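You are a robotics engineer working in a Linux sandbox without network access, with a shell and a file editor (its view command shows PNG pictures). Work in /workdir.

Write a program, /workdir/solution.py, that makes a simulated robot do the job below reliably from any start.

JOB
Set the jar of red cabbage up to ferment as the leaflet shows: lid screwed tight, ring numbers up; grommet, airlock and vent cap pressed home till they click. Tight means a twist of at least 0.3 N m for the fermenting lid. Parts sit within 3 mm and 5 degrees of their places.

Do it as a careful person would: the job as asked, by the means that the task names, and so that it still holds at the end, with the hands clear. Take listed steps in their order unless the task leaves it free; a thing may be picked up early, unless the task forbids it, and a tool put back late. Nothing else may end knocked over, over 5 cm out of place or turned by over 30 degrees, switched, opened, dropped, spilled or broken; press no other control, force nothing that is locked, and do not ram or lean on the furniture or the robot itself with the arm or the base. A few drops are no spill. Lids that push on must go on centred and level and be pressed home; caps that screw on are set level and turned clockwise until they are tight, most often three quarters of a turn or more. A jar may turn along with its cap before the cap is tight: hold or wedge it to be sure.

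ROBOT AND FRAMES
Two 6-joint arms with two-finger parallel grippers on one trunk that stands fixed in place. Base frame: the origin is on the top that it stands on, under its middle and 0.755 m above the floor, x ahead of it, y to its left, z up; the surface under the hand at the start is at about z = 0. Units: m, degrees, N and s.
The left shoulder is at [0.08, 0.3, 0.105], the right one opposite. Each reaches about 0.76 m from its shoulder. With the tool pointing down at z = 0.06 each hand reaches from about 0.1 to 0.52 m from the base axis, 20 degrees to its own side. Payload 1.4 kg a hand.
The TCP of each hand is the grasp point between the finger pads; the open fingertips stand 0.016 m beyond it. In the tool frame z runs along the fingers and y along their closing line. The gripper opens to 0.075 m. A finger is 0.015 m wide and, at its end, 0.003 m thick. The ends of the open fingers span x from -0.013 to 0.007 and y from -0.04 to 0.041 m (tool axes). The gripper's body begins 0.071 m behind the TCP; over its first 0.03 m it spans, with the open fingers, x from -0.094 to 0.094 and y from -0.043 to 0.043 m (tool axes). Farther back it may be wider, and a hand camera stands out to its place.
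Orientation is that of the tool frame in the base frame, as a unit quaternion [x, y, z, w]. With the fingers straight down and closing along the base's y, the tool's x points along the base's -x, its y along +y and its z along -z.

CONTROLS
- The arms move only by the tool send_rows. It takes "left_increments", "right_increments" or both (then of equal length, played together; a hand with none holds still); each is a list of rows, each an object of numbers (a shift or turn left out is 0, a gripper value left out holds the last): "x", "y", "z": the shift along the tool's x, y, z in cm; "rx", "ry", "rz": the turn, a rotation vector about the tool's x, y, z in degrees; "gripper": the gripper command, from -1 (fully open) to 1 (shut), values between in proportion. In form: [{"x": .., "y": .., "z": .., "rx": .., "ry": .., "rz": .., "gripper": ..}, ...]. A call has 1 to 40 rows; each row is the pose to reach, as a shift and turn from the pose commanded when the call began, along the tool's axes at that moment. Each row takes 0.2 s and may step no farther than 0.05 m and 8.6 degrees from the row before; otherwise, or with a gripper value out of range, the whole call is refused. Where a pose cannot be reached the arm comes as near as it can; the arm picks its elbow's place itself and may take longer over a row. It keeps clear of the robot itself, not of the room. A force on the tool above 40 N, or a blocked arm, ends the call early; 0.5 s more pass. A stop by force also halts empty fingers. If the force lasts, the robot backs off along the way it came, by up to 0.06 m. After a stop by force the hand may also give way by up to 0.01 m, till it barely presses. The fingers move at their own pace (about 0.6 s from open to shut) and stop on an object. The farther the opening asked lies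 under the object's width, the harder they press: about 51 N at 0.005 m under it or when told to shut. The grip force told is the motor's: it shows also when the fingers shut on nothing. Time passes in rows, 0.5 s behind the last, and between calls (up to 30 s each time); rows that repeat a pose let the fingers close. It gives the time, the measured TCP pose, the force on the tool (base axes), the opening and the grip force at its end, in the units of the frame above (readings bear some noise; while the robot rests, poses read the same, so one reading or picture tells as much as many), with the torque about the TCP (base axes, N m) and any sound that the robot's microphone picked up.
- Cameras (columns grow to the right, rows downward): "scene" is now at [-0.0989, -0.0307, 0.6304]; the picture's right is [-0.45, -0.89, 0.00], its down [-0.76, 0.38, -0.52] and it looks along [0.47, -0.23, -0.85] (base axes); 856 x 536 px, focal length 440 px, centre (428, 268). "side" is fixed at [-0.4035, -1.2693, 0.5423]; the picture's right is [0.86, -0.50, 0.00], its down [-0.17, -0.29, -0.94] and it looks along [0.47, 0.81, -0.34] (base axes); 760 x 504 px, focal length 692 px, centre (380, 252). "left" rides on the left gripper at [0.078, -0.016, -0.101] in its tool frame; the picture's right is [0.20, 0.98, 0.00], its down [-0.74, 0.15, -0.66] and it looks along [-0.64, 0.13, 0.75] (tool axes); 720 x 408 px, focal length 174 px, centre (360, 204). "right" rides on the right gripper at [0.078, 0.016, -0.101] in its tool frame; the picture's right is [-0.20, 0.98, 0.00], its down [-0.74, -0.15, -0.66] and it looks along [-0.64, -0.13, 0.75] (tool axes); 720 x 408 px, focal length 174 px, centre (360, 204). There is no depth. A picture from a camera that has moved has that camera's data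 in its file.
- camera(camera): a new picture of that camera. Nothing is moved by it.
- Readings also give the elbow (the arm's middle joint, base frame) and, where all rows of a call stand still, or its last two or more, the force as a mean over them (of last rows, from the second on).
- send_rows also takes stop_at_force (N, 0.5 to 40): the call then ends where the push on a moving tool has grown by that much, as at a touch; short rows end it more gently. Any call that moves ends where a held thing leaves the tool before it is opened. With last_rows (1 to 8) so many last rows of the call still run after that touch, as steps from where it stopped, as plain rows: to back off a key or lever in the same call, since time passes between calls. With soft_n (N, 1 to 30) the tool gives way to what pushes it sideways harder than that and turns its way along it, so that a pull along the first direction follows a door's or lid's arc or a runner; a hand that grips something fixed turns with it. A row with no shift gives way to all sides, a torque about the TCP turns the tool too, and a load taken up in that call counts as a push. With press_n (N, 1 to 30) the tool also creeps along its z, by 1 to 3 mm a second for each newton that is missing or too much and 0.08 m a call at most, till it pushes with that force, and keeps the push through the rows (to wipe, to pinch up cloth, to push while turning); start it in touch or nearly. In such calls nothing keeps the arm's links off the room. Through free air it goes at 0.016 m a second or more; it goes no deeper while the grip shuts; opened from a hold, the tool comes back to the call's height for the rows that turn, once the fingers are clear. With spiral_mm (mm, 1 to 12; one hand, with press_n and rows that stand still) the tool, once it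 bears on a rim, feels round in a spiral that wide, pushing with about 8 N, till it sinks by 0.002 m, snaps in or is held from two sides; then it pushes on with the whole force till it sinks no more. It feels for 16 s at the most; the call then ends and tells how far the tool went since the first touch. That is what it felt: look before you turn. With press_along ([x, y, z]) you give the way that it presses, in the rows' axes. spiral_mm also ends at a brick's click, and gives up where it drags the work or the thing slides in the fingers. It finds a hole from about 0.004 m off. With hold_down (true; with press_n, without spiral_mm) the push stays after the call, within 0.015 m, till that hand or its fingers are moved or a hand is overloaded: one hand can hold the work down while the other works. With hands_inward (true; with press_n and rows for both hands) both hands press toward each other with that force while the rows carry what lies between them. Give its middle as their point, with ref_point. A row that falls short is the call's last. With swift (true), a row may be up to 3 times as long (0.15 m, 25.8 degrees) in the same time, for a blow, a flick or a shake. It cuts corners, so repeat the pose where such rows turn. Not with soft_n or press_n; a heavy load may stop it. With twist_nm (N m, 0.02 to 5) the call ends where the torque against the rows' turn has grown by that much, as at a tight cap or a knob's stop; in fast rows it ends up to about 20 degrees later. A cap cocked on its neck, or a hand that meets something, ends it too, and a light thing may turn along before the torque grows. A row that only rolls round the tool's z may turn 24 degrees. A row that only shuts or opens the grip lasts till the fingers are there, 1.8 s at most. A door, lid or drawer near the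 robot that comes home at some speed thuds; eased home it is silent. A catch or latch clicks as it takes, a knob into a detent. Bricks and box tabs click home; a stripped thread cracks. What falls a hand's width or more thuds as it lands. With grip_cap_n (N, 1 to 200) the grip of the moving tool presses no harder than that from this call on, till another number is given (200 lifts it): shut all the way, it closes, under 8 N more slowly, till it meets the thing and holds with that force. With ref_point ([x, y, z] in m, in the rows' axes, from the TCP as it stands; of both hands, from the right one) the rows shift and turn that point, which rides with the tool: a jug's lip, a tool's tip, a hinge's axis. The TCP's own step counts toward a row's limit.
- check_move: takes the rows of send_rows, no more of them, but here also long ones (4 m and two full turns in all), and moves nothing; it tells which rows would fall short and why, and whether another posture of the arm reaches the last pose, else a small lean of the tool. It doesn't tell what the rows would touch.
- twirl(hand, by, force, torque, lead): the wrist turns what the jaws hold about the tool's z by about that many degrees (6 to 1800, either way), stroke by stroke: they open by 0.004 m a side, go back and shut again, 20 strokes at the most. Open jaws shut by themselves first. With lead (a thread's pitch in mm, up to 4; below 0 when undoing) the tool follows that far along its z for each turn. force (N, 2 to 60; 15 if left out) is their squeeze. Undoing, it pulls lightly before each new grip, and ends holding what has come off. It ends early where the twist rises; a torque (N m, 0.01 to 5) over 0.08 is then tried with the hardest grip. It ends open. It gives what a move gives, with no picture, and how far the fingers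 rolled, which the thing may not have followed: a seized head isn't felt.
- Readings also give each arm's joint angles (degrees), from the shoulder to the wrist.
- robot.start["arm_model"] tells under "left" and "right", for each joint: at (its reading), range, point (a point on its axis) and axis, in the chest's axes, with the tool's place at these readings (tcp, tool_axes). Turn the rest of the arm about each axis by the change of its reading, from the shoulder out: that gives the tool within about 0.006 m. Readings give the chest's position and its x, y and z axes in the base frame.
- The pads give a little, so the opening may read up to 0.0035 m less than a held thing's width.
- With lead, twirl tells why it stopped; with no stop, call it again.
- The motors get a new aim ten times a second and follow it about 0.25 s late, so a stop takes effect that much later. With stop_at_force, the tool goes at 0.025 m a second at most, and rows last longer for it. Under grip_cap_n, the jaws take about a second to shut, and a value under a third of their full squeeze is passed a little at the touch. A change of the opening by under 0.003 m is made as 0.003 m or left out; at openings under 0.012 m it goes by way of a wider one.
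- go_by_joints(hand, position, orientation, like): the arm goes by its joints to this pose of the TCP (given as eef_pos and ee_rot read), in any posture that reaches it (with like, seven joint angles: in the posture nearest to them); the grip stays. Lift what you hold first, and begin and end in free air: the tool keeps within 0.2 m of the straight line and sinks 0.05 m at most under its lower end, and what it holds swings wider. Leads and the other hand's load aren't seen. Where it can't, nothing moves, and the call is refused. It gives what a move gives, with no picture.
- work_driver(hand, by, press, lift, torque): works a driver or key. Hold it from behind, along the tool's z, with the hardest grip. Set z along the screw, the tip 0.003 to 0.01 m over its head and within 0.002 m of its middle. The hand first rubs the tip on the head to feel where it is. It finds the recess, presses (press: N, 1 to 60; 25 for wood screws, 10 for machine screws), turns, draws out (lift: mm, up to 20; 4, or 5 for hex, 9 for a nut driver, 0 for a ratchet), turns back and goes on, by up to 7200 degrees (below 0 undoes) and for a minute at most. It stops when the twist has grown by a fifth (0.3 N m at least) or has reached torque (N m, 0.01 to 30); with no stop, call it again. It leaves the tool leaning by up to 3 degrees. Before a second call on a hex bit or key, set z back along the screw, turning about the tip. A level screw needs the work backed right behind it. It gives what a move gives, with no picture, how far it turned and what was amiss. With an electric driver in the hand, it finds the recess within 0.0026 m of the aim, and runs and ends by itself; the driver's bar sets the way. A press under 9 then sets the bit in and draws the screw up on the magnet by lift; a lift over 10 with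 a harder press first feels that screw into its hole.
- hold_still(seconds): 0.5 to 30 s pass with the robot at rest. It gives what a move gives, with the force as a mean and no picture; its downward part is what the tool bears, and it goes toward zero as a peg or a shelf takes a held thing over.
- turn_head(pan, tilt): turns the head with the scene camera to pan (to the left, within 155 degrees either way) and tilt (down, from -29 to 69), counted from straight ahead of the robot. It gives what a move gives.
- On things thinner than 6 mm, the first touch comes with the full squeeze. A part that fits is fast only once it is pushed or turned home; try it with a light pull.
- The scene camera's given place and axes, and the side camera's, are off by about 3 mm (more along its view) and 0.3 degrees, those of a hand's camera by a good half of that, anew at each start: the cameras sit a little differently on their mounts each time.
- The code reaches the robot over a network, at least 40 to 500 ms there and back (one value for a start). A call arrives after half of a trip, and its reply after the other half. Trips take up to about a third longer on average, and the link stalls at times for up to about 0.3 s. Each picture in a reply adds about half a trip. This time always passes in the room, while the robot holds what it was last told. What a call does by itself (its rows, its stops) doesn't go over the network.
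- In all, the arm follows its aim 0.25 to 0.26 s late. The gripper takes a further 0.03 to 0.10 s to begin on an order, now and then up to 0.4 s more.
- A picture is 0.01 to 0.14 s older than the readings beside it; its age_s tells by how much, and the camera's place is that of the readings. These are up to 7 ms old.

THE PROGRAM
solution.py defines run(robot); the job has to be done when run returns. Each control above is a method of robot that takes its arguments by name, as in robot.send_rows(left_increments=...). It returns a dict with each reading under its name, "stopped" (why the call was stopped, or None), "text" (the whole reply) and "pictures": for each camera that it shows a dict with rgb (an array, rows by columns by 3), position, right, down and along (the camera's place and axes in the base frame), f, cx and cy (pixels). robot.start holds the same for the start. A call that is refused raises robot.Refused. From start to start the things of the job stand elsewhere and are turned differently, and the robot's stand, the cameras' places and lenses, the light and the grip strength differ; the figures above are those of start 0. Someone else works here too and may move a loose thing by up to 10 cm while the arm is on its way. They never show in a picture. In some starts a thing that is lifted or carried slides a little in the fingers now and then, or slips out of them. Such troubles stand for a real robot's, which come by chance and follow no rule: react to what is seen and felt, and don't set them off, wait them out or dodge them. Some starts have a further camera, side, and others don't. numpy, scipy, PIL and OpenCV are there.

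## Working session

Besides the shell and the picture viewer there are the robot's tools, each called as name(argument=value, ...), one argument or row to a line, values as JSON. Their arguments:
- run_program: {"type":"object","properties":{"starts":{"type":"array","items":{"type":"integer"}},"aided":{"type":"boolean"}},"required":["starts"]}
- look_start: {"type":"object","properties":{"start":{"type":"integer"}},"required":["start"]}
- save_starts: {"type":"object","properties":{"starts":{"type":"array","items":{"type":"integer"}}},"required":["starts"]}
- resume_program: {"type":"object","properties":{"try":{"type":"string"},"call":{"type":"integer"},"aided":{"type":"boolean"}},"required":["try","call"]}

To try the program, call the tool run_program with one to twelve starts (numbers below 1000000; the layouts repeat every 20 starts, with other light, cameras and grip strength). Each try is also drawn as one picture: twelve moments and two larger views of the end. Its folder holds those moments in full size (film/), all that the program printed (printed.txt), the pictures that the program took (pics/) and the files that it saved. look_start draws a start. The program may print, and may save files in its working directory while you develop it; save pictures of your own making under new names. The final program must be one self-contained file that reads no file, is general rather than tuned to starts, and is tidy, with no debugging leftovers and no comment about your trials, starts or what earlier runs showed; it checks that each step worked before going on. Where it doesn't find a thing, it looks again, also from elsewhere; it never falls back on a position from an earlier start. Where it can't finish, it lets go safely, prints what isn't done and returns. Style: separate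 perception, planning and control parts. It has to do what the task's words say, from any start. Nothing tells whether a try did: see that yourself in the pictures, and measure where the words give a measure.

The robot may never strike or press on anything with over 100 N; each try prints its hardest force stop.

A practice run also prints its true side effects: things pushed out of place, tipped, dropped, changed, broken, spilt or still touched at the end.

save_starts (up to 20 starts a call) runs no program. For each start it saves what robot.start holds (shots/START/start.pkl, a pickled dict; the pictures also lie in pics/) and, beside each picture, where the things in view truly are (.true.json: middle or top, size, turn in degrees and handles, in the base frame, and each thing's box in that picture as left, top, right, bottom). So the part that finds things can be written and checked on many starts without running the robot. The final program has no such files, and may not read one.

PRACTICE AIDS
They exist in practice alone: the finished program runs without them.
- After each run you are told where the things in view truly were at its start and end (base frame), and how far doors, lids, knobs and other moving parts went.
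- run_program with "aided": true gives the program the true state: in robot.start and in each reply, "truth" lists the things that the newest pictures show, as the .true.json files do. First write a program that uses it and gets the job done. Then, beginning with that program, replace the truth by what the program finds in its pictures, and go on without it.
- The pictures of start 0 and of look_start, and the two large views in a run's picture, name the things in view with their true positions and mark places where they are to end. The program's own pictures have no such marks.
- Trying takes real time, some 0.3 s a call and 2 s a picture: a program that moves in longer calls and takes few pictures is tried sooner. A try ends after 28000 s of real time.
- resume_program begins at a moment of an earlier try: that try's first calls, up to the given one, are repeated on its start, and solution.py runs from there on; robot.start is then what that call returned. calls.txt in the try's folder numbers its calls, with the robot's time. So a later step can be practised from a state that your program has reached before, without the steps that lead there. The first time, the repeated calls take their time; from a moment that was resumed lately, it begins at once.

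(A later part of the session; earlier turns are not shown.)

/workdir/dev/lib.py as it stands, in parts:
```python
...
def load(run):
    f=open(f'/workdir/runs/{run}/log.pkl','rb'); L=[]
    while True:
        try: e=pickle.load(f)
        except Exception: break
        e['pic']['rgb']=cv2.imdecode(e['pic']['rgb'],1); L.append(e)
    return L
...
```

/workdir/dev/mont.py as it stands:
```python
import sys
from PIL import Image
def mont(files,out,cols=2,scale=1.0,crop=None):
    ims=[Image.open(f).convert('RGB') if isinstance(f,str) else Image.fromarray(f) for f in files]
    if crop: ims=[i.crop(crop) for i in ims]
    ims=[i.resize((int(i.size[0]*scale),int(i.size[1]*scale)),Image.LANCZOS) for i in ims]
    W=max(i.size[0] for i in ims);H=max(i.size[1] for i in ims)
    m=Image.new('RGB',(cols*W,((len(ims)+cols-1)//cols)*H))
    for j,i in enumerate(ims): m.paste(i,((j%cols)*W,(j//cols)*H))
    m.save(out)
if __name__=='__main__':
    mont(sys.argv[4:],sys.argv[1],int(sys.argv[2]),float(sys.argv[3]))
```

```bash
cd /workdir && cat dev/hooks.py dev/lib.py dev/t18.py dev/sec.sh; ls runs; cat shots/0/pics/*scene*.true.json | head -c 3000
```

```text
# ---- dev hooks
import pickle as _pk, time as _time
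np.set_printoptions(linewidth=200,precision=2,suppress=True)
_LOG=[]; _TRUTH={}; _txt=open('log.txt','w'); _G={'calls':0,'tag':'survey','rows':[],'n':0}
def say(*a): print(*a,file=_txt,flush=True)
_call=Rig.call
def _c(self,control,**k):
    _G['calls']+=1
    r=_call(self,control,**k)
    if 'clock' in r: _G['moved']=_G['calls']
    for t in r.get('truth',[]) or []: _TRUTH[t['name']]=dict(t,at=_G['calls'])
    if r.get('stopped'): say('STOPPED',r['stopped'])
    for key in r:
        if key not in self.robot.start and key not in('pictures',) and 'mean force' not in key and 'joints allow' not in key and key!='taken': say('  key',key,r[key])
    for w in ('click','thud','crack','sound'):
        if w in r.get('text',''): say('  SOUND',[l for l in r['text'].split('\n') if w in l]); break
    return r
Rig.call=_c
_look=Rig.look
_pf=open('log.pkl','wb')
def _l(self,camera,things=(),picture=None):
    p=picture or self.picture(camera)
    v=_look(self,camera,things,p)
    p=dict(p); p['rgb']=cv2.imencode('.png',p['rgb'],[cv2.IMWRITE_PNG_COMPRESSION,1])[1]
    v.n=len(_LOG); _LOG.append(1)
    _pk.dump(dict(tag=_G['tag'],cam=camera,pic=p,last={k:x for k,x in self.readings.items() if k not in('pictures','text','truth')},truth=dict(_TRUTH),T=v.T,cov=v.cov,fit=v.fit,base=self.sight.base,
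        gain=np.median(self.sight.gains[camera],0) if self.sight.gains[camera] else 1,states={k:m.state.copy() for k,m in self.sight.models.items()},blocks=[(b.corners,b.planes) for b in v.blocks]),_pf); _pf.flush()
    if v.fit<0.6: say('  pic',v.n,camera,'fit %.2f'%v.fit)
    return v
Rig.look=_l
def begin(room):
    _G['room']=room; st=room.rig.robot.start
    _pk.dump({k:v for k,v in st.items() if k!='pictures'},open('start.pkl','wb'))
    for t in st.get('truth',[]) or []: _TRUTH[t['name']]=dict(t,at=0)
def _key(r): return '%.1f_%.4f_%.4f'%(r['clock'],r['left_eef_pos'][0],r['right_eef_pos'][0])
def save_state():
    room=_G['room']; rig=room.rig; st=rig.robot.start
    d=dict(start={k:st[k] for k in('arm_model','chest position')},pictures={c:st['pictures'][c] for c in SIDES},base=rig.sight.base,gains=rig.sight.gains,
        models={k:{a:getattr(m,a) for a in('state','cov','seen_at') if hasattr(m,a)} for k,m in rig.sight.models.items()},
        hands={k:{a:getattr(h,a) for a in('aim','bias','way','load','lost')} for k,h in rig.hands.items()},calls=_G.get('moved',0),truth=_TRUTH,
        loose={p.name:(s.T,s.cov) for p,s in room.loose.items()},placed={p.name:(s.T,s.cov) for p,s in room.placed.items()})
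    _pk.dump(d,open('state_%s.pkl'%_key(rig.readings),'wb'))
_prepare=prepare
def prepare(robot):
    if robot.start['clock']<1: return _prepare(robot)
    import glob
    num=lambda k: np.array([float(x) for x in k.split('_')])*(.002,1,1)
    f=min(glob.glob('/workdir/runs/*/state_*.pkl'),key=lambda f: norm(num(f.split('state_')[1][:-4])-num(_key(robot.start))))
    say('resumed',_key(robot.start),f); d=_pk.load(open(f,'rb'))
    robot.start.update(d['start']); robot.start['pictures']=d['pictures']; rig=Rig(robot); S=rig.sight; S.base,S.gains=d['base'],d['gains']
    S.models={l.name:ArmModel(S.arms[l.name],S.base,l.told) for l in S.lenses}; S.models['scene']=HeadModel(S.base)
    for k,x in d['models'].items(): S.models[k].__dict__.update(x)
    for k,x in d['hands'].items(): rig.hands[k].__dict__.update(x)
    room=Room(rig); P={p.name:p for p in(*PARTS,JAR)}; _G['calls']=d['calls']; _TRUTH.update(d['truth'])
    room.loose,room.placed=({P[n]:Sighting(P[n],*x) for n,x in d[k].items()} for k in('loose','placed'))
    begin(room); return room
def mark(step):
    _G['tag']=step.part.name; _G['rows']=[]; _G['n']=LEAFLET.index(step)+1; save_state()
    say('==',step.part.name,'t=%.0f'%_G['room'].rig.readings['clock'],'resume at',_G.get('moved',0),'cpu %.0f'%_time.process_time())
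def in_tool(tool,goal):
    d=difference(tool,goal); return np.r_[goal[:3,:3].T@d[:3]/MM,goal[:3,:3].T@d[3:]/DEG]
def tell(s):
    out='%s q%.2f (m%.2f s%.2f sh%.1f) at %s tilt %.1f'%(s.part.name.split()[-1],s.quality,s.match,s.sharp,s.shown,np.round(s.place/MM,1),angle_between(s.axis,UP)/DEG)
    t=_TRUTH.get({'jar':'jar of red cabbage'}.get(s.part.name,s.part.name)); b=_TRUTH.get('fermenting board')
    if t and b and s.part is not JAR: out+=' | true %s tilt %s%s'%(np.round((np.array(t['centre'])-np.r_[b['centre'][:2],0])/MM),t['tilt'],'' if t['at']>=_G['calls']-2 else ' (old)')
    return out
def _crop(v,ss,size=230):
    c=v.project(ss[0].place[None])[0]; r=max(ss[0].part.shape.reach*1.45,.028)*v.focal/v.depth(ss[0].place)*max(1,norm(ss[0].place-v.eye)/v.depth(ss[0].place))**.7
    sc=size/2/r; up=unit(v.project(ss[0].place[None]+UP*1e-3)[0]-c); R=np.array([[-up[1],up[0]],[-up[0],-up[1]]])*sc
    M=np.c_[R,size/2-R@c]
    im=cv2.warpAffine((np.clip(v.image/255,0,1)**.75*255).astype(np.uint8),M,(size,size),flags=cv2.INTER_CUBIC)
    for q,col in zip(ss,((255,0,255),(0,255,255),(255,255,0))):
        P=q.part.shape.outline(q.T,v.eye)[0]; ok=v.sees(P,[o.solid for o in ss if o is not q])
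        for p in v.project(P[ok])@M[:,:2].T+M[:,2]: cv2.circle(im,(int(p[0]*16),int(p[1]*16)),11,col,-1,cv2.LINE_AA,4)
    return im
_ff=open('fits.pkl','wb')
def note(label,ss,expected=None):
    vs={}
    for s in ss:
        for e in getattr(s,'edges',[]): vs.setdefault(e.view.n,e.view)
    say(' ',label,'c%d'%_G['calls'],'pics',list(vs),tell(ss[0]),*(['moved',in_tool(ss[0].seen@turn(Z,0),expected)[:5]] if expected is not None else []))
    for s in ss[1:]: say('      ',tell(s))
    _pk.dump(dict(label=label,tag=_G['tag'],parts=[(s.part.name,s.T,s.quality) for s in ss],views={n:v.T for n,v in vs.items()}),_ff); _ff.flush()
    for n,v in list(vs.items())[:1 if label=='look' else 2]:
        im=_crop(v,ss); cv2.putText(im,'%s %d'%(label,n),(3,14),0,.45,(255,255,0),1); _G['rows'].append(im)
    ims=_G['rows'][-30:]; ims=ims+[np.zeros_like(ims[0])]*(-len(ims)%6) if ims else []
    if ims: cv2.imwrite('ov%d.jpg'%_G['n'],np.vstack([np.hstack(ims[i:i+6]) for i in range(0,len(ims),6)])[...,::-1])
def truly(part):
    t=_TRUTH.get(part.name); b=_TRUTH.get('fermenting board')
    return 'true %s tilt %s%s'%(np.round((np.array(t['centre'])-np.r_[b['centre'][:2],0])/MM),t['tilt'],'' if t['at']>=_G['calls']-2 else ' (old)') if t and b else ''
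import glob,pickle,json,sys,time,os
exec(''.join(open(f).read() for f in sorted(glob.glob('/workdir/src/p*.py'))))
sys.path.insert(0,'/workdir/dev')
from mont import mont
np.set_printoptions(linewidth=200,precision=3,suppress=True)
def rd(l,h): return pose(l[h+'_eef_pos'],Rotation.from_quat(l[h+'_ee_rot']).as_matrix())
def start(s): return pickle.load(open(f'/workdir/shots/{s%20}/start.pkl','rb'))
def truth0(s): return {t['name']:t for c in('side','left','right','scene') for t in json.load(open(f'/workdir/shots/{s%20}/pics/000_{c}.true.json'))['things']}
def draw(v,curves=(),scale=1,crop=None,blocks=False,gamma=1):
    im=cv2.resize((np.clip(v.image/255,0,1)**gamma*255).astype(np.uint8),None,fx=scale,fy=scale,interpolation=cv2.INTER_CUBIC)
    if blocks:
        for b in v.blocks:
            if v.depth(b.corners).min()>0.005:
                cv2.polylines(im,[cv2.convexHull(np.clip((v.project(b.corners)+.5)*scale,-1e4,1e4).astype(np.int32))],True,(0,255,255),1)
    for P,col in curves:
        P=np.asarray(P)
        if len(P)==0: continue
        uv=v.project(P[v.depth(P)>0.01]) if P.shape[1]==3 else P
        for p in (uv+0.5)*scale-0.5:
            if np.abs(p).max()<1e4: cv2.circle(im,(int(round(p[0]*16)),int(round(p[1]*16))),10,col,-1,cv2.LINE_AA,4)
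    if crop is not None:
        c=(np.array(crop)*scale).astype(int); im=cv2.copyMakeBorder(im,600,600,600,600,cv2.BORDER_CONSTANT)[c[1]+600:c[3]+600,c[0]+600:c[2]+600]
    return im
def filepic(path):
    from PIL import Image
    d=json.load(open(path[:-4]+'.json')); d['rgb']=np.array(Image.open(path).convert('RGB')); return d
def load(run):
    f=open(f'/workdir/runs/{run}/log.pkl','rb'); L=[]
    while True:
        try: e=pickle.load(f)
        except Exception: break
        e['pic']['rgb']=cv2.imdecode(e['pic']['rgb'],1); L.append(e)
    return L
def replay(run,upto=None):
    """views of a logged run, localised anew"""
    st=pickle.load(open(f'/workdir/runs/{run}/start.pkl','rb')); L=load(run)[:upto]
    arms={h:Arm(st['arm_model'][h],np.array([0,0,.105])) for h in SIDES}
    S=Sight(arms,{c:filepic(f'/workdir/runs/{run}/pics/000_{c}.png') for c in SIDES}); S.anchor(filepic(f'/workdir/runs/{run}/pics/000_scene.png')); V=[]
    for e in L:
        J={h:arms[h].joints_for(rd(e['last'],h)) for h in SIDES}
        v=S.view(e['cam'],e['pic'],J,{h:e['last'][h+'_grip_width'] for h in SIDES}); v.e=e; v.tag=e['tag']; v.run=run; V.append(v)
        v.tools={h:S.models[h].tool(J[h]) for h in SIDES}; del e['pic']
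    return S,V
def tw(v,name):
    t=v.e['truth']; return np.array(t[name]['centre'])-np.r_[t['fermenting board']['centre'][:2],0]
RUNS=['014_start25','014_start32','014_start36','014_start29','014_start31','014_start22','009_start0']
from lib import *
def true_pose(t,b):
    c=np.array(t['centre'])-b; tilt=t['tilt']*DEG
    if tilt>1: return along_axis(c,np.r_[np.sin(tilt)*np.array([np.cos(t['yaw']*DEG),np.sin(t['yaw']*DEG)])*SIGN,np.cos(tilt)])
    be=np.abs(c[:2])-BOARD_HALF; return along_axis(c,UP*np.cos(tilt)+np.eye(3)[be.argmax()]*np.sign(c)*np.sin(tilt))
SIGN=-1
def world(s):
    st=start(s); t=truth0(s); b=np.array(t['fermenting board']['centre'])*(1,1,0); base=pose(-b)
    models={h:ArmModel(Arm(st['arm_model'][h],np.array([0,0,.105])),base,View(h,st['pictures'][h]).told) for h in SIDES}
    return st,base,models,{p:true_pose(t[p.name],b) for p in PARTS if p.name in t}
if __name__=='__main__':
  P=pickle.load(open('dev/poses.pkl','rb'))
  for run in RUNS: T=P[run,'airlock']; print(round(np.arctan2(T[1,2],T[0,2])/DEG),truth0(int(run.split('start')[1]))['airlock']['yaw'],end='; ')
  print(len(Body.FINGER),len(Body.HAND),[len(p) for p in Body.LINKS.values()])
  for s in map(int,sys.argv[1:]):
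    st,base,models,loose=world(s); stack={JAR:pose((0,0,JAR_RIM))}; line=f'{s:2d}'; t0=time.time()
    for step in LEAFLET:
        T=loose.pop(step.part,None)
        obs=[BOARD,HOLDER,CABBAGE,JAR_WALL,*SOCKETS,*BACKDROP,HEAD_POST.moved(base)]+[Solid(p.shape,x) for p,x in (*loose.items(),*stack.items())]
        g=None if T is None else plan_transfer(models,step,T,stack[step.base],lambda side:obs)
        line+=' %s:'%step.part.name.split()[-1][:2]+('%s%4d c%.1f o%d'%(g.side[0],round(np.arctan2(-g.hold[0,2],-g.hold[2,2])/DEG),g.cost,(g.opening-step.width)*1e3+.5) if g else '------NONE----')
        stack[step.part]=step.goal(stack[step.base],step.seat)
    print(line,'%.0fs'%(time.time()-t0),flush=True)
#!/bin/bash
# sec.sh run pattern : prints one step's section of the log
awk -v p="$2" '/^== /{on=($0 ~ p)} on' /workdir/runs/$1/log.txt | cut -c1-${3:-170}
002_start4
003_start4
004_start4
005_start1
005_start3
006_start13
007_start13
008_start9
009_start0
010_start0
011_start0
012_start0
013_start0
014_start22
014_start25
014_start26
014_start27
014_start29
014_start31
014_start32
014_start36
015_start1
015_start2
015_start3
015_start7
016_start1
016_start2
016_start3
017_start1
017_start11
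017_start17
017_start2
017_start3
017_start9
018_start9
019_start9
020_start9
021_start9
022_start9
{"time_s": 0.0, "things": [{"name": "press plate", "centre": [0.163, 0.039, 0.029], "size": [0.07, 0.07, 0.042], "yaw": 141.0, "tilt": 15, "foot_top_z": [-0.004, 0.063], "box": [279, 342, 329, 392]}, {"name": "stoneware weight", "centre": [0.359, -0.071, 0.028], "size": [0.066, 0.066, 0.031], "yaw": 69.0, "tilt": 0, "foot_top_z": [0.012, 0.043], "box": [309, 221, 350, 257]}, {"name": "day counter ring", "centre": [0.288, -0.486, 0.015], "size": [0.052, 0.052, 0.01], "yaw": 140.0, "tilt": 24, "foot_top_z": [-0.005, 0.035]}, {"name": "airlock float", "centre": [0.201, -0.357, 0.026], "size": [0.02, 0.02, 0.028], "yaw": -103.0, "tilt": 0, "foot_top_z": [0.012, 0.04]}, {"name": "fermenting lid", "centre": [0.305, 0.135, 0.037], "size": [0.091, 0.089, 0.049], "yaw": -39.0, "tilt": 0, "foot_top_z": [0.012, 0.061], "box": [179, 285, 245, 345]}, {"name": "grommet", "centre": [0.221, -0.143, 0.021], "size": [0.024, 0.023, 0.017], "yaw": 6.0, "tilt": 0, "foot_top_z": [0.012, 0.029], "box": [395, 276, 410, 292]}, {"name": "airlock", "centre": [0.246, -0.627, 0.016], "size": [0.032, 0.032, 0.077], "yaw": -76.0, "tilt": 90, "foot_top_z": [-0.003, 0.036], "box": [609, 155, 651, 187]}, {"name": "vent cap", "centre": [0.426, -0.2, 0.015], "size": [0.04, 0.04, 0.011], "yaw": -26.0, "tilt": 31, "foot_top_z": [-0.003, 0.033], "box": [373, 180, 395, 194]}, {"name": "jar of red cabbage", "centre": [0.3, -0.17, 0.075], "size": [0.088, 0.088, 0.125], "yaw": -90.0, "tilt": 0, "foot_top_z": [0.012, 0.137], "box": [362, 176, 428, 267]}, {"name": "fermenting board", "centre": [0.3, -0.17, 0.019], "size": [0.62, 0.24, 0.038], "yaw": -90.0, "tilt": 0, "foot_top_z": [0.0, 0.038], "box": [198, 146, 589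, 392]}, {"name": "candlestick", "centre": [0.648, 0.203, 0.07], "size": [0.09, 0.09, 0.14], "yaw": -88.0, "tilt": 0, "foot_top_z": [0.0, 0.14], "box": [78, 118, 165, 204]}, {"name": "dinner candle", "centre": [0.647, 0.204, 0.238], "size": [0.241, 0.021, 0.022], "yaw": 97.0, "tilt": 92, "foot_top_z": [0.117, 0.359], "box": [0, 6, 100, 132]}, {"name": "candlestick", "centre": [0.685, 0.363, 0.07], "size": [0.09, 0.09, 0.14], "yaw": -95.0, "tilt": 0, "foot_top_z": [0.0, 0.14], "box": [0, 148, 72, 221]}, {"name": "dinner candle", "centre": [0.684, 0.365, 0.238], "size": [0.241, 0.021, 0.022], "yaw": 89.0, "tilt": 92, "foot_top_z": [0.117, 0.359]}, {"name": "leaflet", "centre": [0.665, -0.1, 0.133], "size": [0.42, 0.193, 0.265], "yaw": -90.0, "tilt": 0, "foot_top_z": [0.0, 0.265], "box": [99, 0, 405, 197]}, {"name": "serving turntable", "centre": [0.58, -0.618, 0.022], "moves": "turns", "axis": [0.0, 0.0, 1.0], "pivot": [0.58, -0.618, 0.016], "now": -0.0, "shut_open": [0.0, 360.0], "box": [470, 40, 551, 97]}]}
```

View /workdir/start0/pics/000_scene.png

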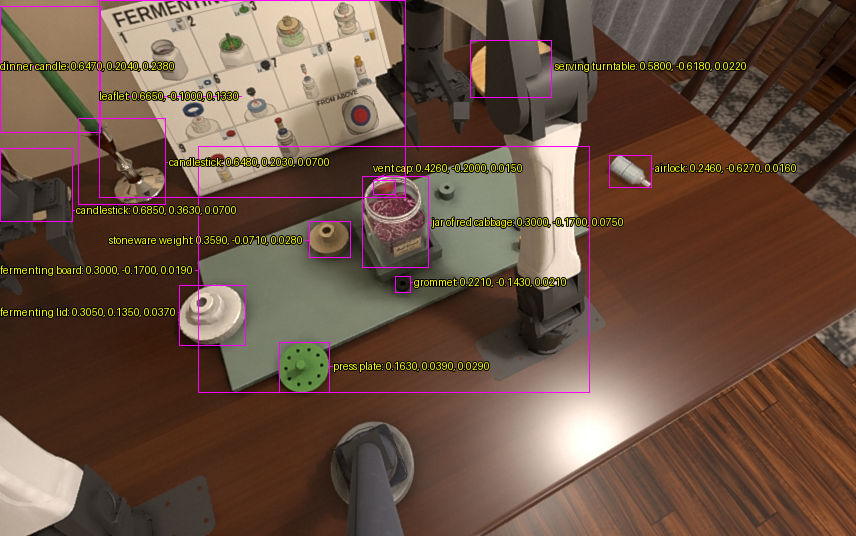

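```bash
cd /workdir && python3 - <<'E'
import json,numpy as np
for s in range(20):
    T={t['name']:t for c in('side','left','right','scene') for t in (json.load(open(f'shots/{s}/pics/000_{c}.true.json'))['things'] if __import__('os').path.exists(f'shots/{s}/pics/000_{c}.true.json') else [])}
    b=np.array(T['fermenting board']['centre'])*(1,1,0)
    line='%2d b(%d,%d,y%d)'%(s,b[0]*1e3,b[1]*1e3,T['fermenting board']['yaw'])
    for n in('press plate','stoneware weight','fermenting lid','day counter ring','grommet','airlock','airlock float','vent cap'):
        t=T.get(n)
        line+=' %s:'%n.split()[-1][:2]+('(%d,%d,%d t%d)'%(*np.round((np.array(t['centre'])-b)*1e3),t['tilt']) if t else '?')
    print(line)
E
ls runs/022_start9; cat runs/022_start9/log.txt | cut -c1-170 | tail -70
```

```text
 0 b(300,-170,y-90) pl:(-137,209,29 t15) we:(59,99,28 t0) li:(5,305,37 t0) ri:(-12,-316,15 t24) gr:(-79,27,21 t0) ai:(-54,-457,16 t90) fl:(-99,-187,26 t0) ca:(126,-30,15 t31)
 1 b(300,-70,y-90) pl:(-101,118,33 t0) we:(104,171,28 t0) li:(-68,274,37 t0) ri:(-3,-200,17 t0) gr:(-14,-128,21 t0) ai:(100,-149,28 t90) fl:(-99,-218,26 t0) ca:(-86,-279,18 t0)
 2 b(300,30,y-90) pl:(143,-12,28 t13) we:(102,131,28 t0) li:(-79,293,37 t0) ri:(82,-253,17 t0) gr:(-44,-293,21 t0) ai:(-15,-217,28 t90) fl:(-119,-56,26 t0) ca:(-40,-88,18 t0)
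 3 b(300,-70,y-90) pl:(-22,138,33 t0) we:(101,173,28 t0) li:(-101,257,37 t0) ri:(-116,-172,17 t0) gr:(15,-103,21 t0) ai:(113,-235,28 t90) fl:(24,-175,26 t0) ca:(46,-250,18 t0)
 4 b(300,30,y-90) pl:(-51,101,33 t0) we:(149,69,22 t12) li:(-44,231,37 t0) ri:(9,-331,12 t15) gr:(-91,-255,21 t0) ai:(115,-24,28 t90) fl:(101,-85,26 t0) ca:(54,-224,18 t0)
 5 b(300,-70,y-90) pl:(-104,71,33 t0) we:(86,99,28 t0) li:(-45,262,37 t0) ri:(94,-18,17 t0) gr:(-139,-65,9 t0) ai:(27,-180,28 t90) fl:(136,-130,14 t0) ca:(-34,-228,18 t0)
 6 b(250,-20,y-90) pl:(-117,186,33 t0) we:(140,126,23 t14) li:(13,325,34 t13) ri:(-91,-245,17 t0) gr:(134,-87,11 t90) ai:(3,-104,28 t90) fl:(-25,-211,26 t0) ca:(73,-263,18 t0)
 7 b(300,-70,y-90) pl:(-55,135,33 t0) we:(129,54,25 t19) li:(-67,249,37 t0) ri:(-129,-124,14 t21) gr:(-114,-57,21 t0) ai:(183,-146,16 t90) fl:(12,-196,26 t0) ca:(95,-34,18 t0)
 8 b(300,-70,y-90) pl:(-128,232,31 t21) we:(136,74,24 t15) li:(-5,292,37 t0) ri:(4,-111,17 t0) gr:(80,-65,21 t0) ai:(-46,100,28 t90) fl:(-64,-227,26 t0) ca:(81,-298,18 t0)
 9 b(300,-20,y-90) pl:(-97,80,33 t0) we:(145,192,22 t13) li:(-19,212,37 t0) ri:(-54,-164,17 t0) gr:(-89,-56,21 t0) ai:(-204,-30,16 t90) fl:(-70,-262,26 t0) ca:(89,-65,18 t0)
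10 b(300,30,y-90) pl:(-85,137,33 t0) we:(128,187,26 t19) li:(-43,329,33 t12) ri:(114,-104,17 t0) gr:(67,-223,21 t0) ai:(-97,-19,28 t90) fl:(58,-279,26 t0) ca:(-42,-257,18 t0)
11 b(250,-70,y-90) pl:(-100,211,33 t0) we:(135,137,24 t16) li:(0,245,37 t0) ri:(126,-130,15 t24) gr:(56,-172,21 t0) ai:(79,-404,16 t90) fl:(-102,-295,26 t0) ca:(137,-254,12 t20)
12 b(300,130,y-90) pl:(-103,67,33 t0) we:(118,74,28 t0) li:(-47,206,37 t0) ri:(-87,-282,17 t0) gr:(-136,-53,9 t0) ai:(94,-219,28 t90) fl:(-145,-161,10 t88) ca:(70,-302,18 t0)
13 b(300,-70,y-90) pl:(-116,237,33 t0) we:(111,175,28 t0) li:(-79,133,37 t0) ri:(124,-252,16 t26) gr:(71,-174,21 t0) ai:(144,-188,19 t95) fl:(21,-249,26 t0) ca:(41,-316,15 t30)
14 b(300,130,y-90) pl:(-55,135,33 t0) we:(51,230,28 t0) li:(-88,237,37 t0) ri:(103,-18,17 t0) gr:(25,-205,21 t0) ai:(-38,-281,28 t90) fl:(7,-156,26 t0) ca:(-118,-224,18 t0)
15 b(300,-70,y-90) pl:(-118,235,33 t0) we:(88,111,28 t0) li:(8,304,37 t0) ri:(102,-47,17 t0) gr:(65,-174,21 t0) ai:(-43,-149,28 t90) fl:(59,-224,26 t0) ca:(-35,-334,6 t0)
16 b(300,30,y-90) pl:(-15,-113,33 t0) we:(100,123,28 t0) li:(-20,284,37 t0) ri:(111,-173,17 t0) gr:(140,-42,9 t0) ai:(76,-294,28 t91) fl:(-139,-248,10 t90) ca:(3,-210,18 t0)
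17 b(300,-20,y-90) pl:(-106,201,33 t0) we:(127,199,26 t20) li:(6,304,37 t0) ri:(-25,-160,17 t0) gr:(-46,-290,21 t0) ai:(143,-90,20 t96) fl:(63,-98,26 t0) ca:(-119,-117,18 t0)
18 b(300,30,y-90) pl:(10,-152,33 t0) we:(113,79,28 t0) li:(-66,294,37 t0) ri:(-90,-94,17 t0) gr:(-104,-195,21 t0) ai:(109,-293,28 t90) fl:(-92,-3,26 t0) ca:(124,-191,16 t36)
19 b(250,-20,y-90) pl:(-112,216,33 t0) we:(19,107,28 t0) li:(0,245,37 t0) ri:(101,-103,17 t0) gr:(-91,-236,21 t0) ai:(93,-284,28 t91) fl:(133,-38,14 t0) ca:(-26,-323,13 t22)
calls.txt
film
film.png
fits.pkl
log.pkl
log.txt
ov6.jpg
ov7.jpg
ov8.jpg
pics
printed.txt
solution.py
start.pkl
state_421.8_0.3379_0.3047.pkl
state_485.4_0.3914_0.3104.pkl
state_543.5_0.2697_0.2863.pkl
  offset [ 0.52 -0.2   2.38] entry 17.0 tilt 2.7
  inspect c342 pics [14, 15] airlock q0.49 (m0.30 s0.62 sh1.8) at [  1.8  -0.7 206.6] tilt 2.0 | true [  0.   0. 203.] tilt 0
       grommet q0.57 (m0.42 s0.70 sh0.9) at [  0.9   1.1 170.8] tilt 0.5 | true [  0.   0. 171.] tilt 0
  ended [ 1.1  -0.45  5.88] seat 2.2 tilt 2.3
== airlock float t=485 resume at 340 cpu 4
grasp left lean 44 cost 2.5
  look c346 pics [16] float q0.92 (m0.88 s0.96 sh1.0) at [ -68.1 -264.5   25.6] tilt 0.2 | true [ -70. -262.   26.] tilt 0
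  look c349 pics [17, 16] float q0.90 (m0.88 s0.91 sh2.0) at [ -68.1 -264.6   25.4] tilt 0.4 | true [ -70. -262.   26.] tilt 0
  at grasp [-2.04 -1.35 -2.71  0.31 -0.17  0.27]
  look c351 pics [18, 16, 17] float q0.90 (m0.86 s0.92 sh3.0) at [ -68.4 -264.5   25.5] tilt 0.5 | true [ -70. -262.   26.] tilt 0
  at grasp [-0.09  0.45 -1.69 -1.08  0.74  0.49]
  closed 19.2 force 14.0
  lifted c358 pics [19] float q0.79 (m0.89 s0.91 sh0.7) at [ -65.8 -265.2   70.9] tilt 10.5 | true [ -67. -261.   74.] tilt 1 moved [ 0.99  0.1  -2.5  -2.95 10.4 ]
  watcher right
  measure c363 pics [20, 21] float q0.41 (m0.37 s0.44 sh1.3) at [  1.8  -4.1 272.7] tilt 1.5 | true [ -4.   2. 274.] tilt 10 moved [ 3.11  0.51  0.03 -1.21 -0.13]
       airlock q0.44 (m0.36 s0.49 sh1.7) at [  1.4   1.2 205.2] tilt 0.5 | true [  0.   0. 203.] tilt 0
  offset [-0.4  -5.59 92.  ] entry 77.0 tilt 1.0
  poised [-0.22  0.41 -0.5   0.03  0.08]
  measure c367 pics [22, 23] float q0.45 (m0.37 s0.50 sh1.3) at [  0.8   3.1 263.5] tilt 0.6 | true [ -4.   7. 264.] tilt 10 moved [-1.69 -0.13  0.13 -0.19 -0.15]
       airlock q0.56 (m0.48 s0.60 sh1.6) at [  1.9   1.6 204.2] tilt 0.2 | true [  0.   0. 203.] tilt 0
  offset [-1.34  1.44 83.81] entry 77.0 tilt 0.6
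  poised [ 0.77 -0.18 -1.08  0.08 -0.06]
  lowered None [-1.45 -1.24 67.36] [1.3, -1.8, 2.1]
  measure c371 pics [24, 25] float q0.32 (m0.25 s0.43 sh0.8) at [  1.9  -2.  246.5] tilt 1.6 | true [ -3.   4. 248.] tilt 9 moved [-0.26 -0.03  0.02  1.43  0.54]
       airlock q0.57 (m0.47 s0.63 sh1.5) at [  0.9   0.4 203.1] tilt 0.6 | true [  0.   0. 203.] tilt 0
  offset [ 0.96 -2.26 67.83] entry 77.0 tilt 2.1
  down [ 1.96 -2.88 67.21] [1.0, -3.6, 2.9]
  measure c374 pics [26, 27] float q0.34 (m0.31 s0.44 sh0.8) at [ -1.6  -0.4 244.4] tilt 1.2 | true [ -4.   4. 246.] tilt 11 moved [-3.44 -0.67 -0.05  1.18 -0.07]
       airlock q0.56 (m0.50 s0.60 sh1.4) at [  0.8   0.3 202.6] tilt 1.5 | true [  0.   0. 203.] tilt 0
  offset [-1.69 -1.14 66.27] entry 77.0 tilt 1.2
  inspect c379 pics [28, 29] float q0.16 (m-0.00 s0.26 sh1.2) at [ -1.9  -0.2 245.3] tilt 4.0 | true [  2.  -2. 212.] tilt 1
       airlock q0.65 (m0.58 s0.69 sh1.3) at [  1.6   0.7 202.2] tilt 1.3 | true [  0.   0. 203.] tilt 0
  ended [-2.01 -1.04 67.63] seat 40.0 tilt 3.5
== vent cap t=544 resume at 377 cpu 9
grasp right lean 44 cost 5.3
  look c382 pics [30] cap q0.75 (m0.78 s0.73 sh1.0) at [ 88.6 -61.1  17.1] tilt 0.7 | true [ 89. -65.  18.] tilt 0
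  look c385 pics [31, 30] cap q0.54 (m0.50 s0.57 sh2.0) at [ 88.2 -58.6  16.6] tilt 0.5 | true [ 89. -65.  18.] tilt 0
  at grasp [ 0.11  0.06 -0.75 -0.08  0.02  0.06]
  look c387 pics [32, 30, 31] cap q0.64 (m0.48 s0.75 sh3.0) at [ 88.3 -60.2  16.4] tilt 0.4 | true [ 89. -65.  18.] tilt 0
  at grasp [-0.41 -0.26 -0.09 -0.14 -0.45  0.05]
  closed 37.7 force 22.1
  lifted c391 pics [33] cap q0.57 (m0.54 s0.65 sh0.9) at [ 86.2 -60.3  68. ] tilt 3.2 | true [ 87. -66.  70.] tilt 1 moved [ 1.39 -0.91 -0.75 -0.66  3.07]
  watcher left
  measure c396 pics [34, 35] cap q0.75 (m0.67 s0.80 sh1.6) at [ -0.2  -4.4 265.8] tilt 3.9 | true [ -1.  -5. 266.] tilt 3 moved [-2.39  0.74  0.88 -0.79 -3.74]
       airlock q0.41 (m0.33 s0.45 sh1.4) at [  0.9  -0.9 205.4] tilt 0.4 | true [  0.   0. 203.] tilt 0
  offset [-0.44 -3.23 93.39] entry 77.0 tilt 3.5
  measure c399 pics [36, 37] cap q0.74 (m0.65 s0.81 sh1.5) at [ -1.6   0.9 254.7] tilt 7.1 | true [ -2.   1. 255.] tilt 8 moved [-1.93  0.4   0.93  1.63  0.75]
       airlock q0.50 (m0.37 s0.59 sh1.3) at [  0.3  -1.9 204.6] tilt 2.9 | true [  0.   0. 203.] tilt 0
  offset [ 0.11  3.98 83.12] entry 77.0 tilt 7.8
  poised [ 0.53  0.02  0.11  0.62 -0.97]
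  lowered [-0.7   0.71 -0.  ] [ 0.6   0.83 73.44] [0.7, 1.4, 5.6]
  measure c406 pics [38, 39] cap q0.81 (m0.77 s0.85 sh1.2) at [ -1.9  -0.9 245.5] tilt 4.1 | true [ -3.  -2. 246.] tilt 5 moved [ 1.58 -0.51 -0.33 -0.53 -0.4 ]
       airlock q0.49 (m0.38 s0.57 sh1.0) at [  0.7  -0.2 202.5] tilt 3.5 | true [  0.   0. 203.] tilt 0
  offset [-0.64  1.07 76.05] entry 77.0 tilt 0.8
  measure c411 pics [40, 41] cap q0.75 (m0.70 s0.78 sh1.4) at [  2.   -4.6 251.4] tilt 9.4 | true [  1.  -6. 252.] tilt 9 moved [-0.12 -0.28 -0.04  0.28 -0.41]
       airlock q0.47 (m0.35 s0.54 sh1.2) at [  0.7  -0.2 202.2] tilt 3.0 | true [  0.   0. 203.] tilt 0
  offset [ 2.82 -2.21 82.29] entry 77.0 tilt 9.1
  poised [ 0.34 -0.26 -0.45 -0.23  0.08]
  lowered [ 0.7  -0.71  0.  ] [ 1.23  3.14 70.27] [0.3, 1.2, 4.3]
  measure c415 pics [42, 43] cap q0.80 (m0.75 s0.83 sh1.2) at [  0.8   1.6 240.4] tilt 1.2 | true [  0.   0. 240.] tilt 2 moved [-0.13  0.33  0.08  0.06  2.  ]
       airlock q0.44 (m0.35 s0.54 sh0.9) at [  0.8   0.5 201.1] tilt 3.2 | true [  0.   0. 203.] tilt 0
  offset [ 1.81  1.98 72.18] entry 77.0 tilt 2.4
  down [ 2.08  2.66 73.86] [2.4, 0.3, 4.6]
  pushed 3 [ 1.82  2.03 73.05] [-0.3, -1.2, -0.1] open 37.7 true [  0.   0. 241.] tilt 4
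  pushed 5 [ 2.08  1.47 72.22] [1.5, 1.7, 6.1] open 37.7 true [  0.   0. 240.] tilt 4
  measure c420 pics [44, 45] cap q0.79 (m0.78 s0.80 sh1.1) at [  0.9   1.3 240.3] tilt 3.0 | true [  0.   0. 240.] tilt 4 moved [ 0.86 -0.26 -0.23 -0.26  0.51]
       airlock q0.51 (m0.35 s0.65 sh0.9) at [  1.1   1.2 199.5] tilt 3.6 | true [  0.   0. 203.] tilt 0
  offset [ 2.25  0.93 73.74] entry 77.0 tilt 0.6
  pressing lean 10 cost inf
TROUBLE the vent cap cannot be pressed
```

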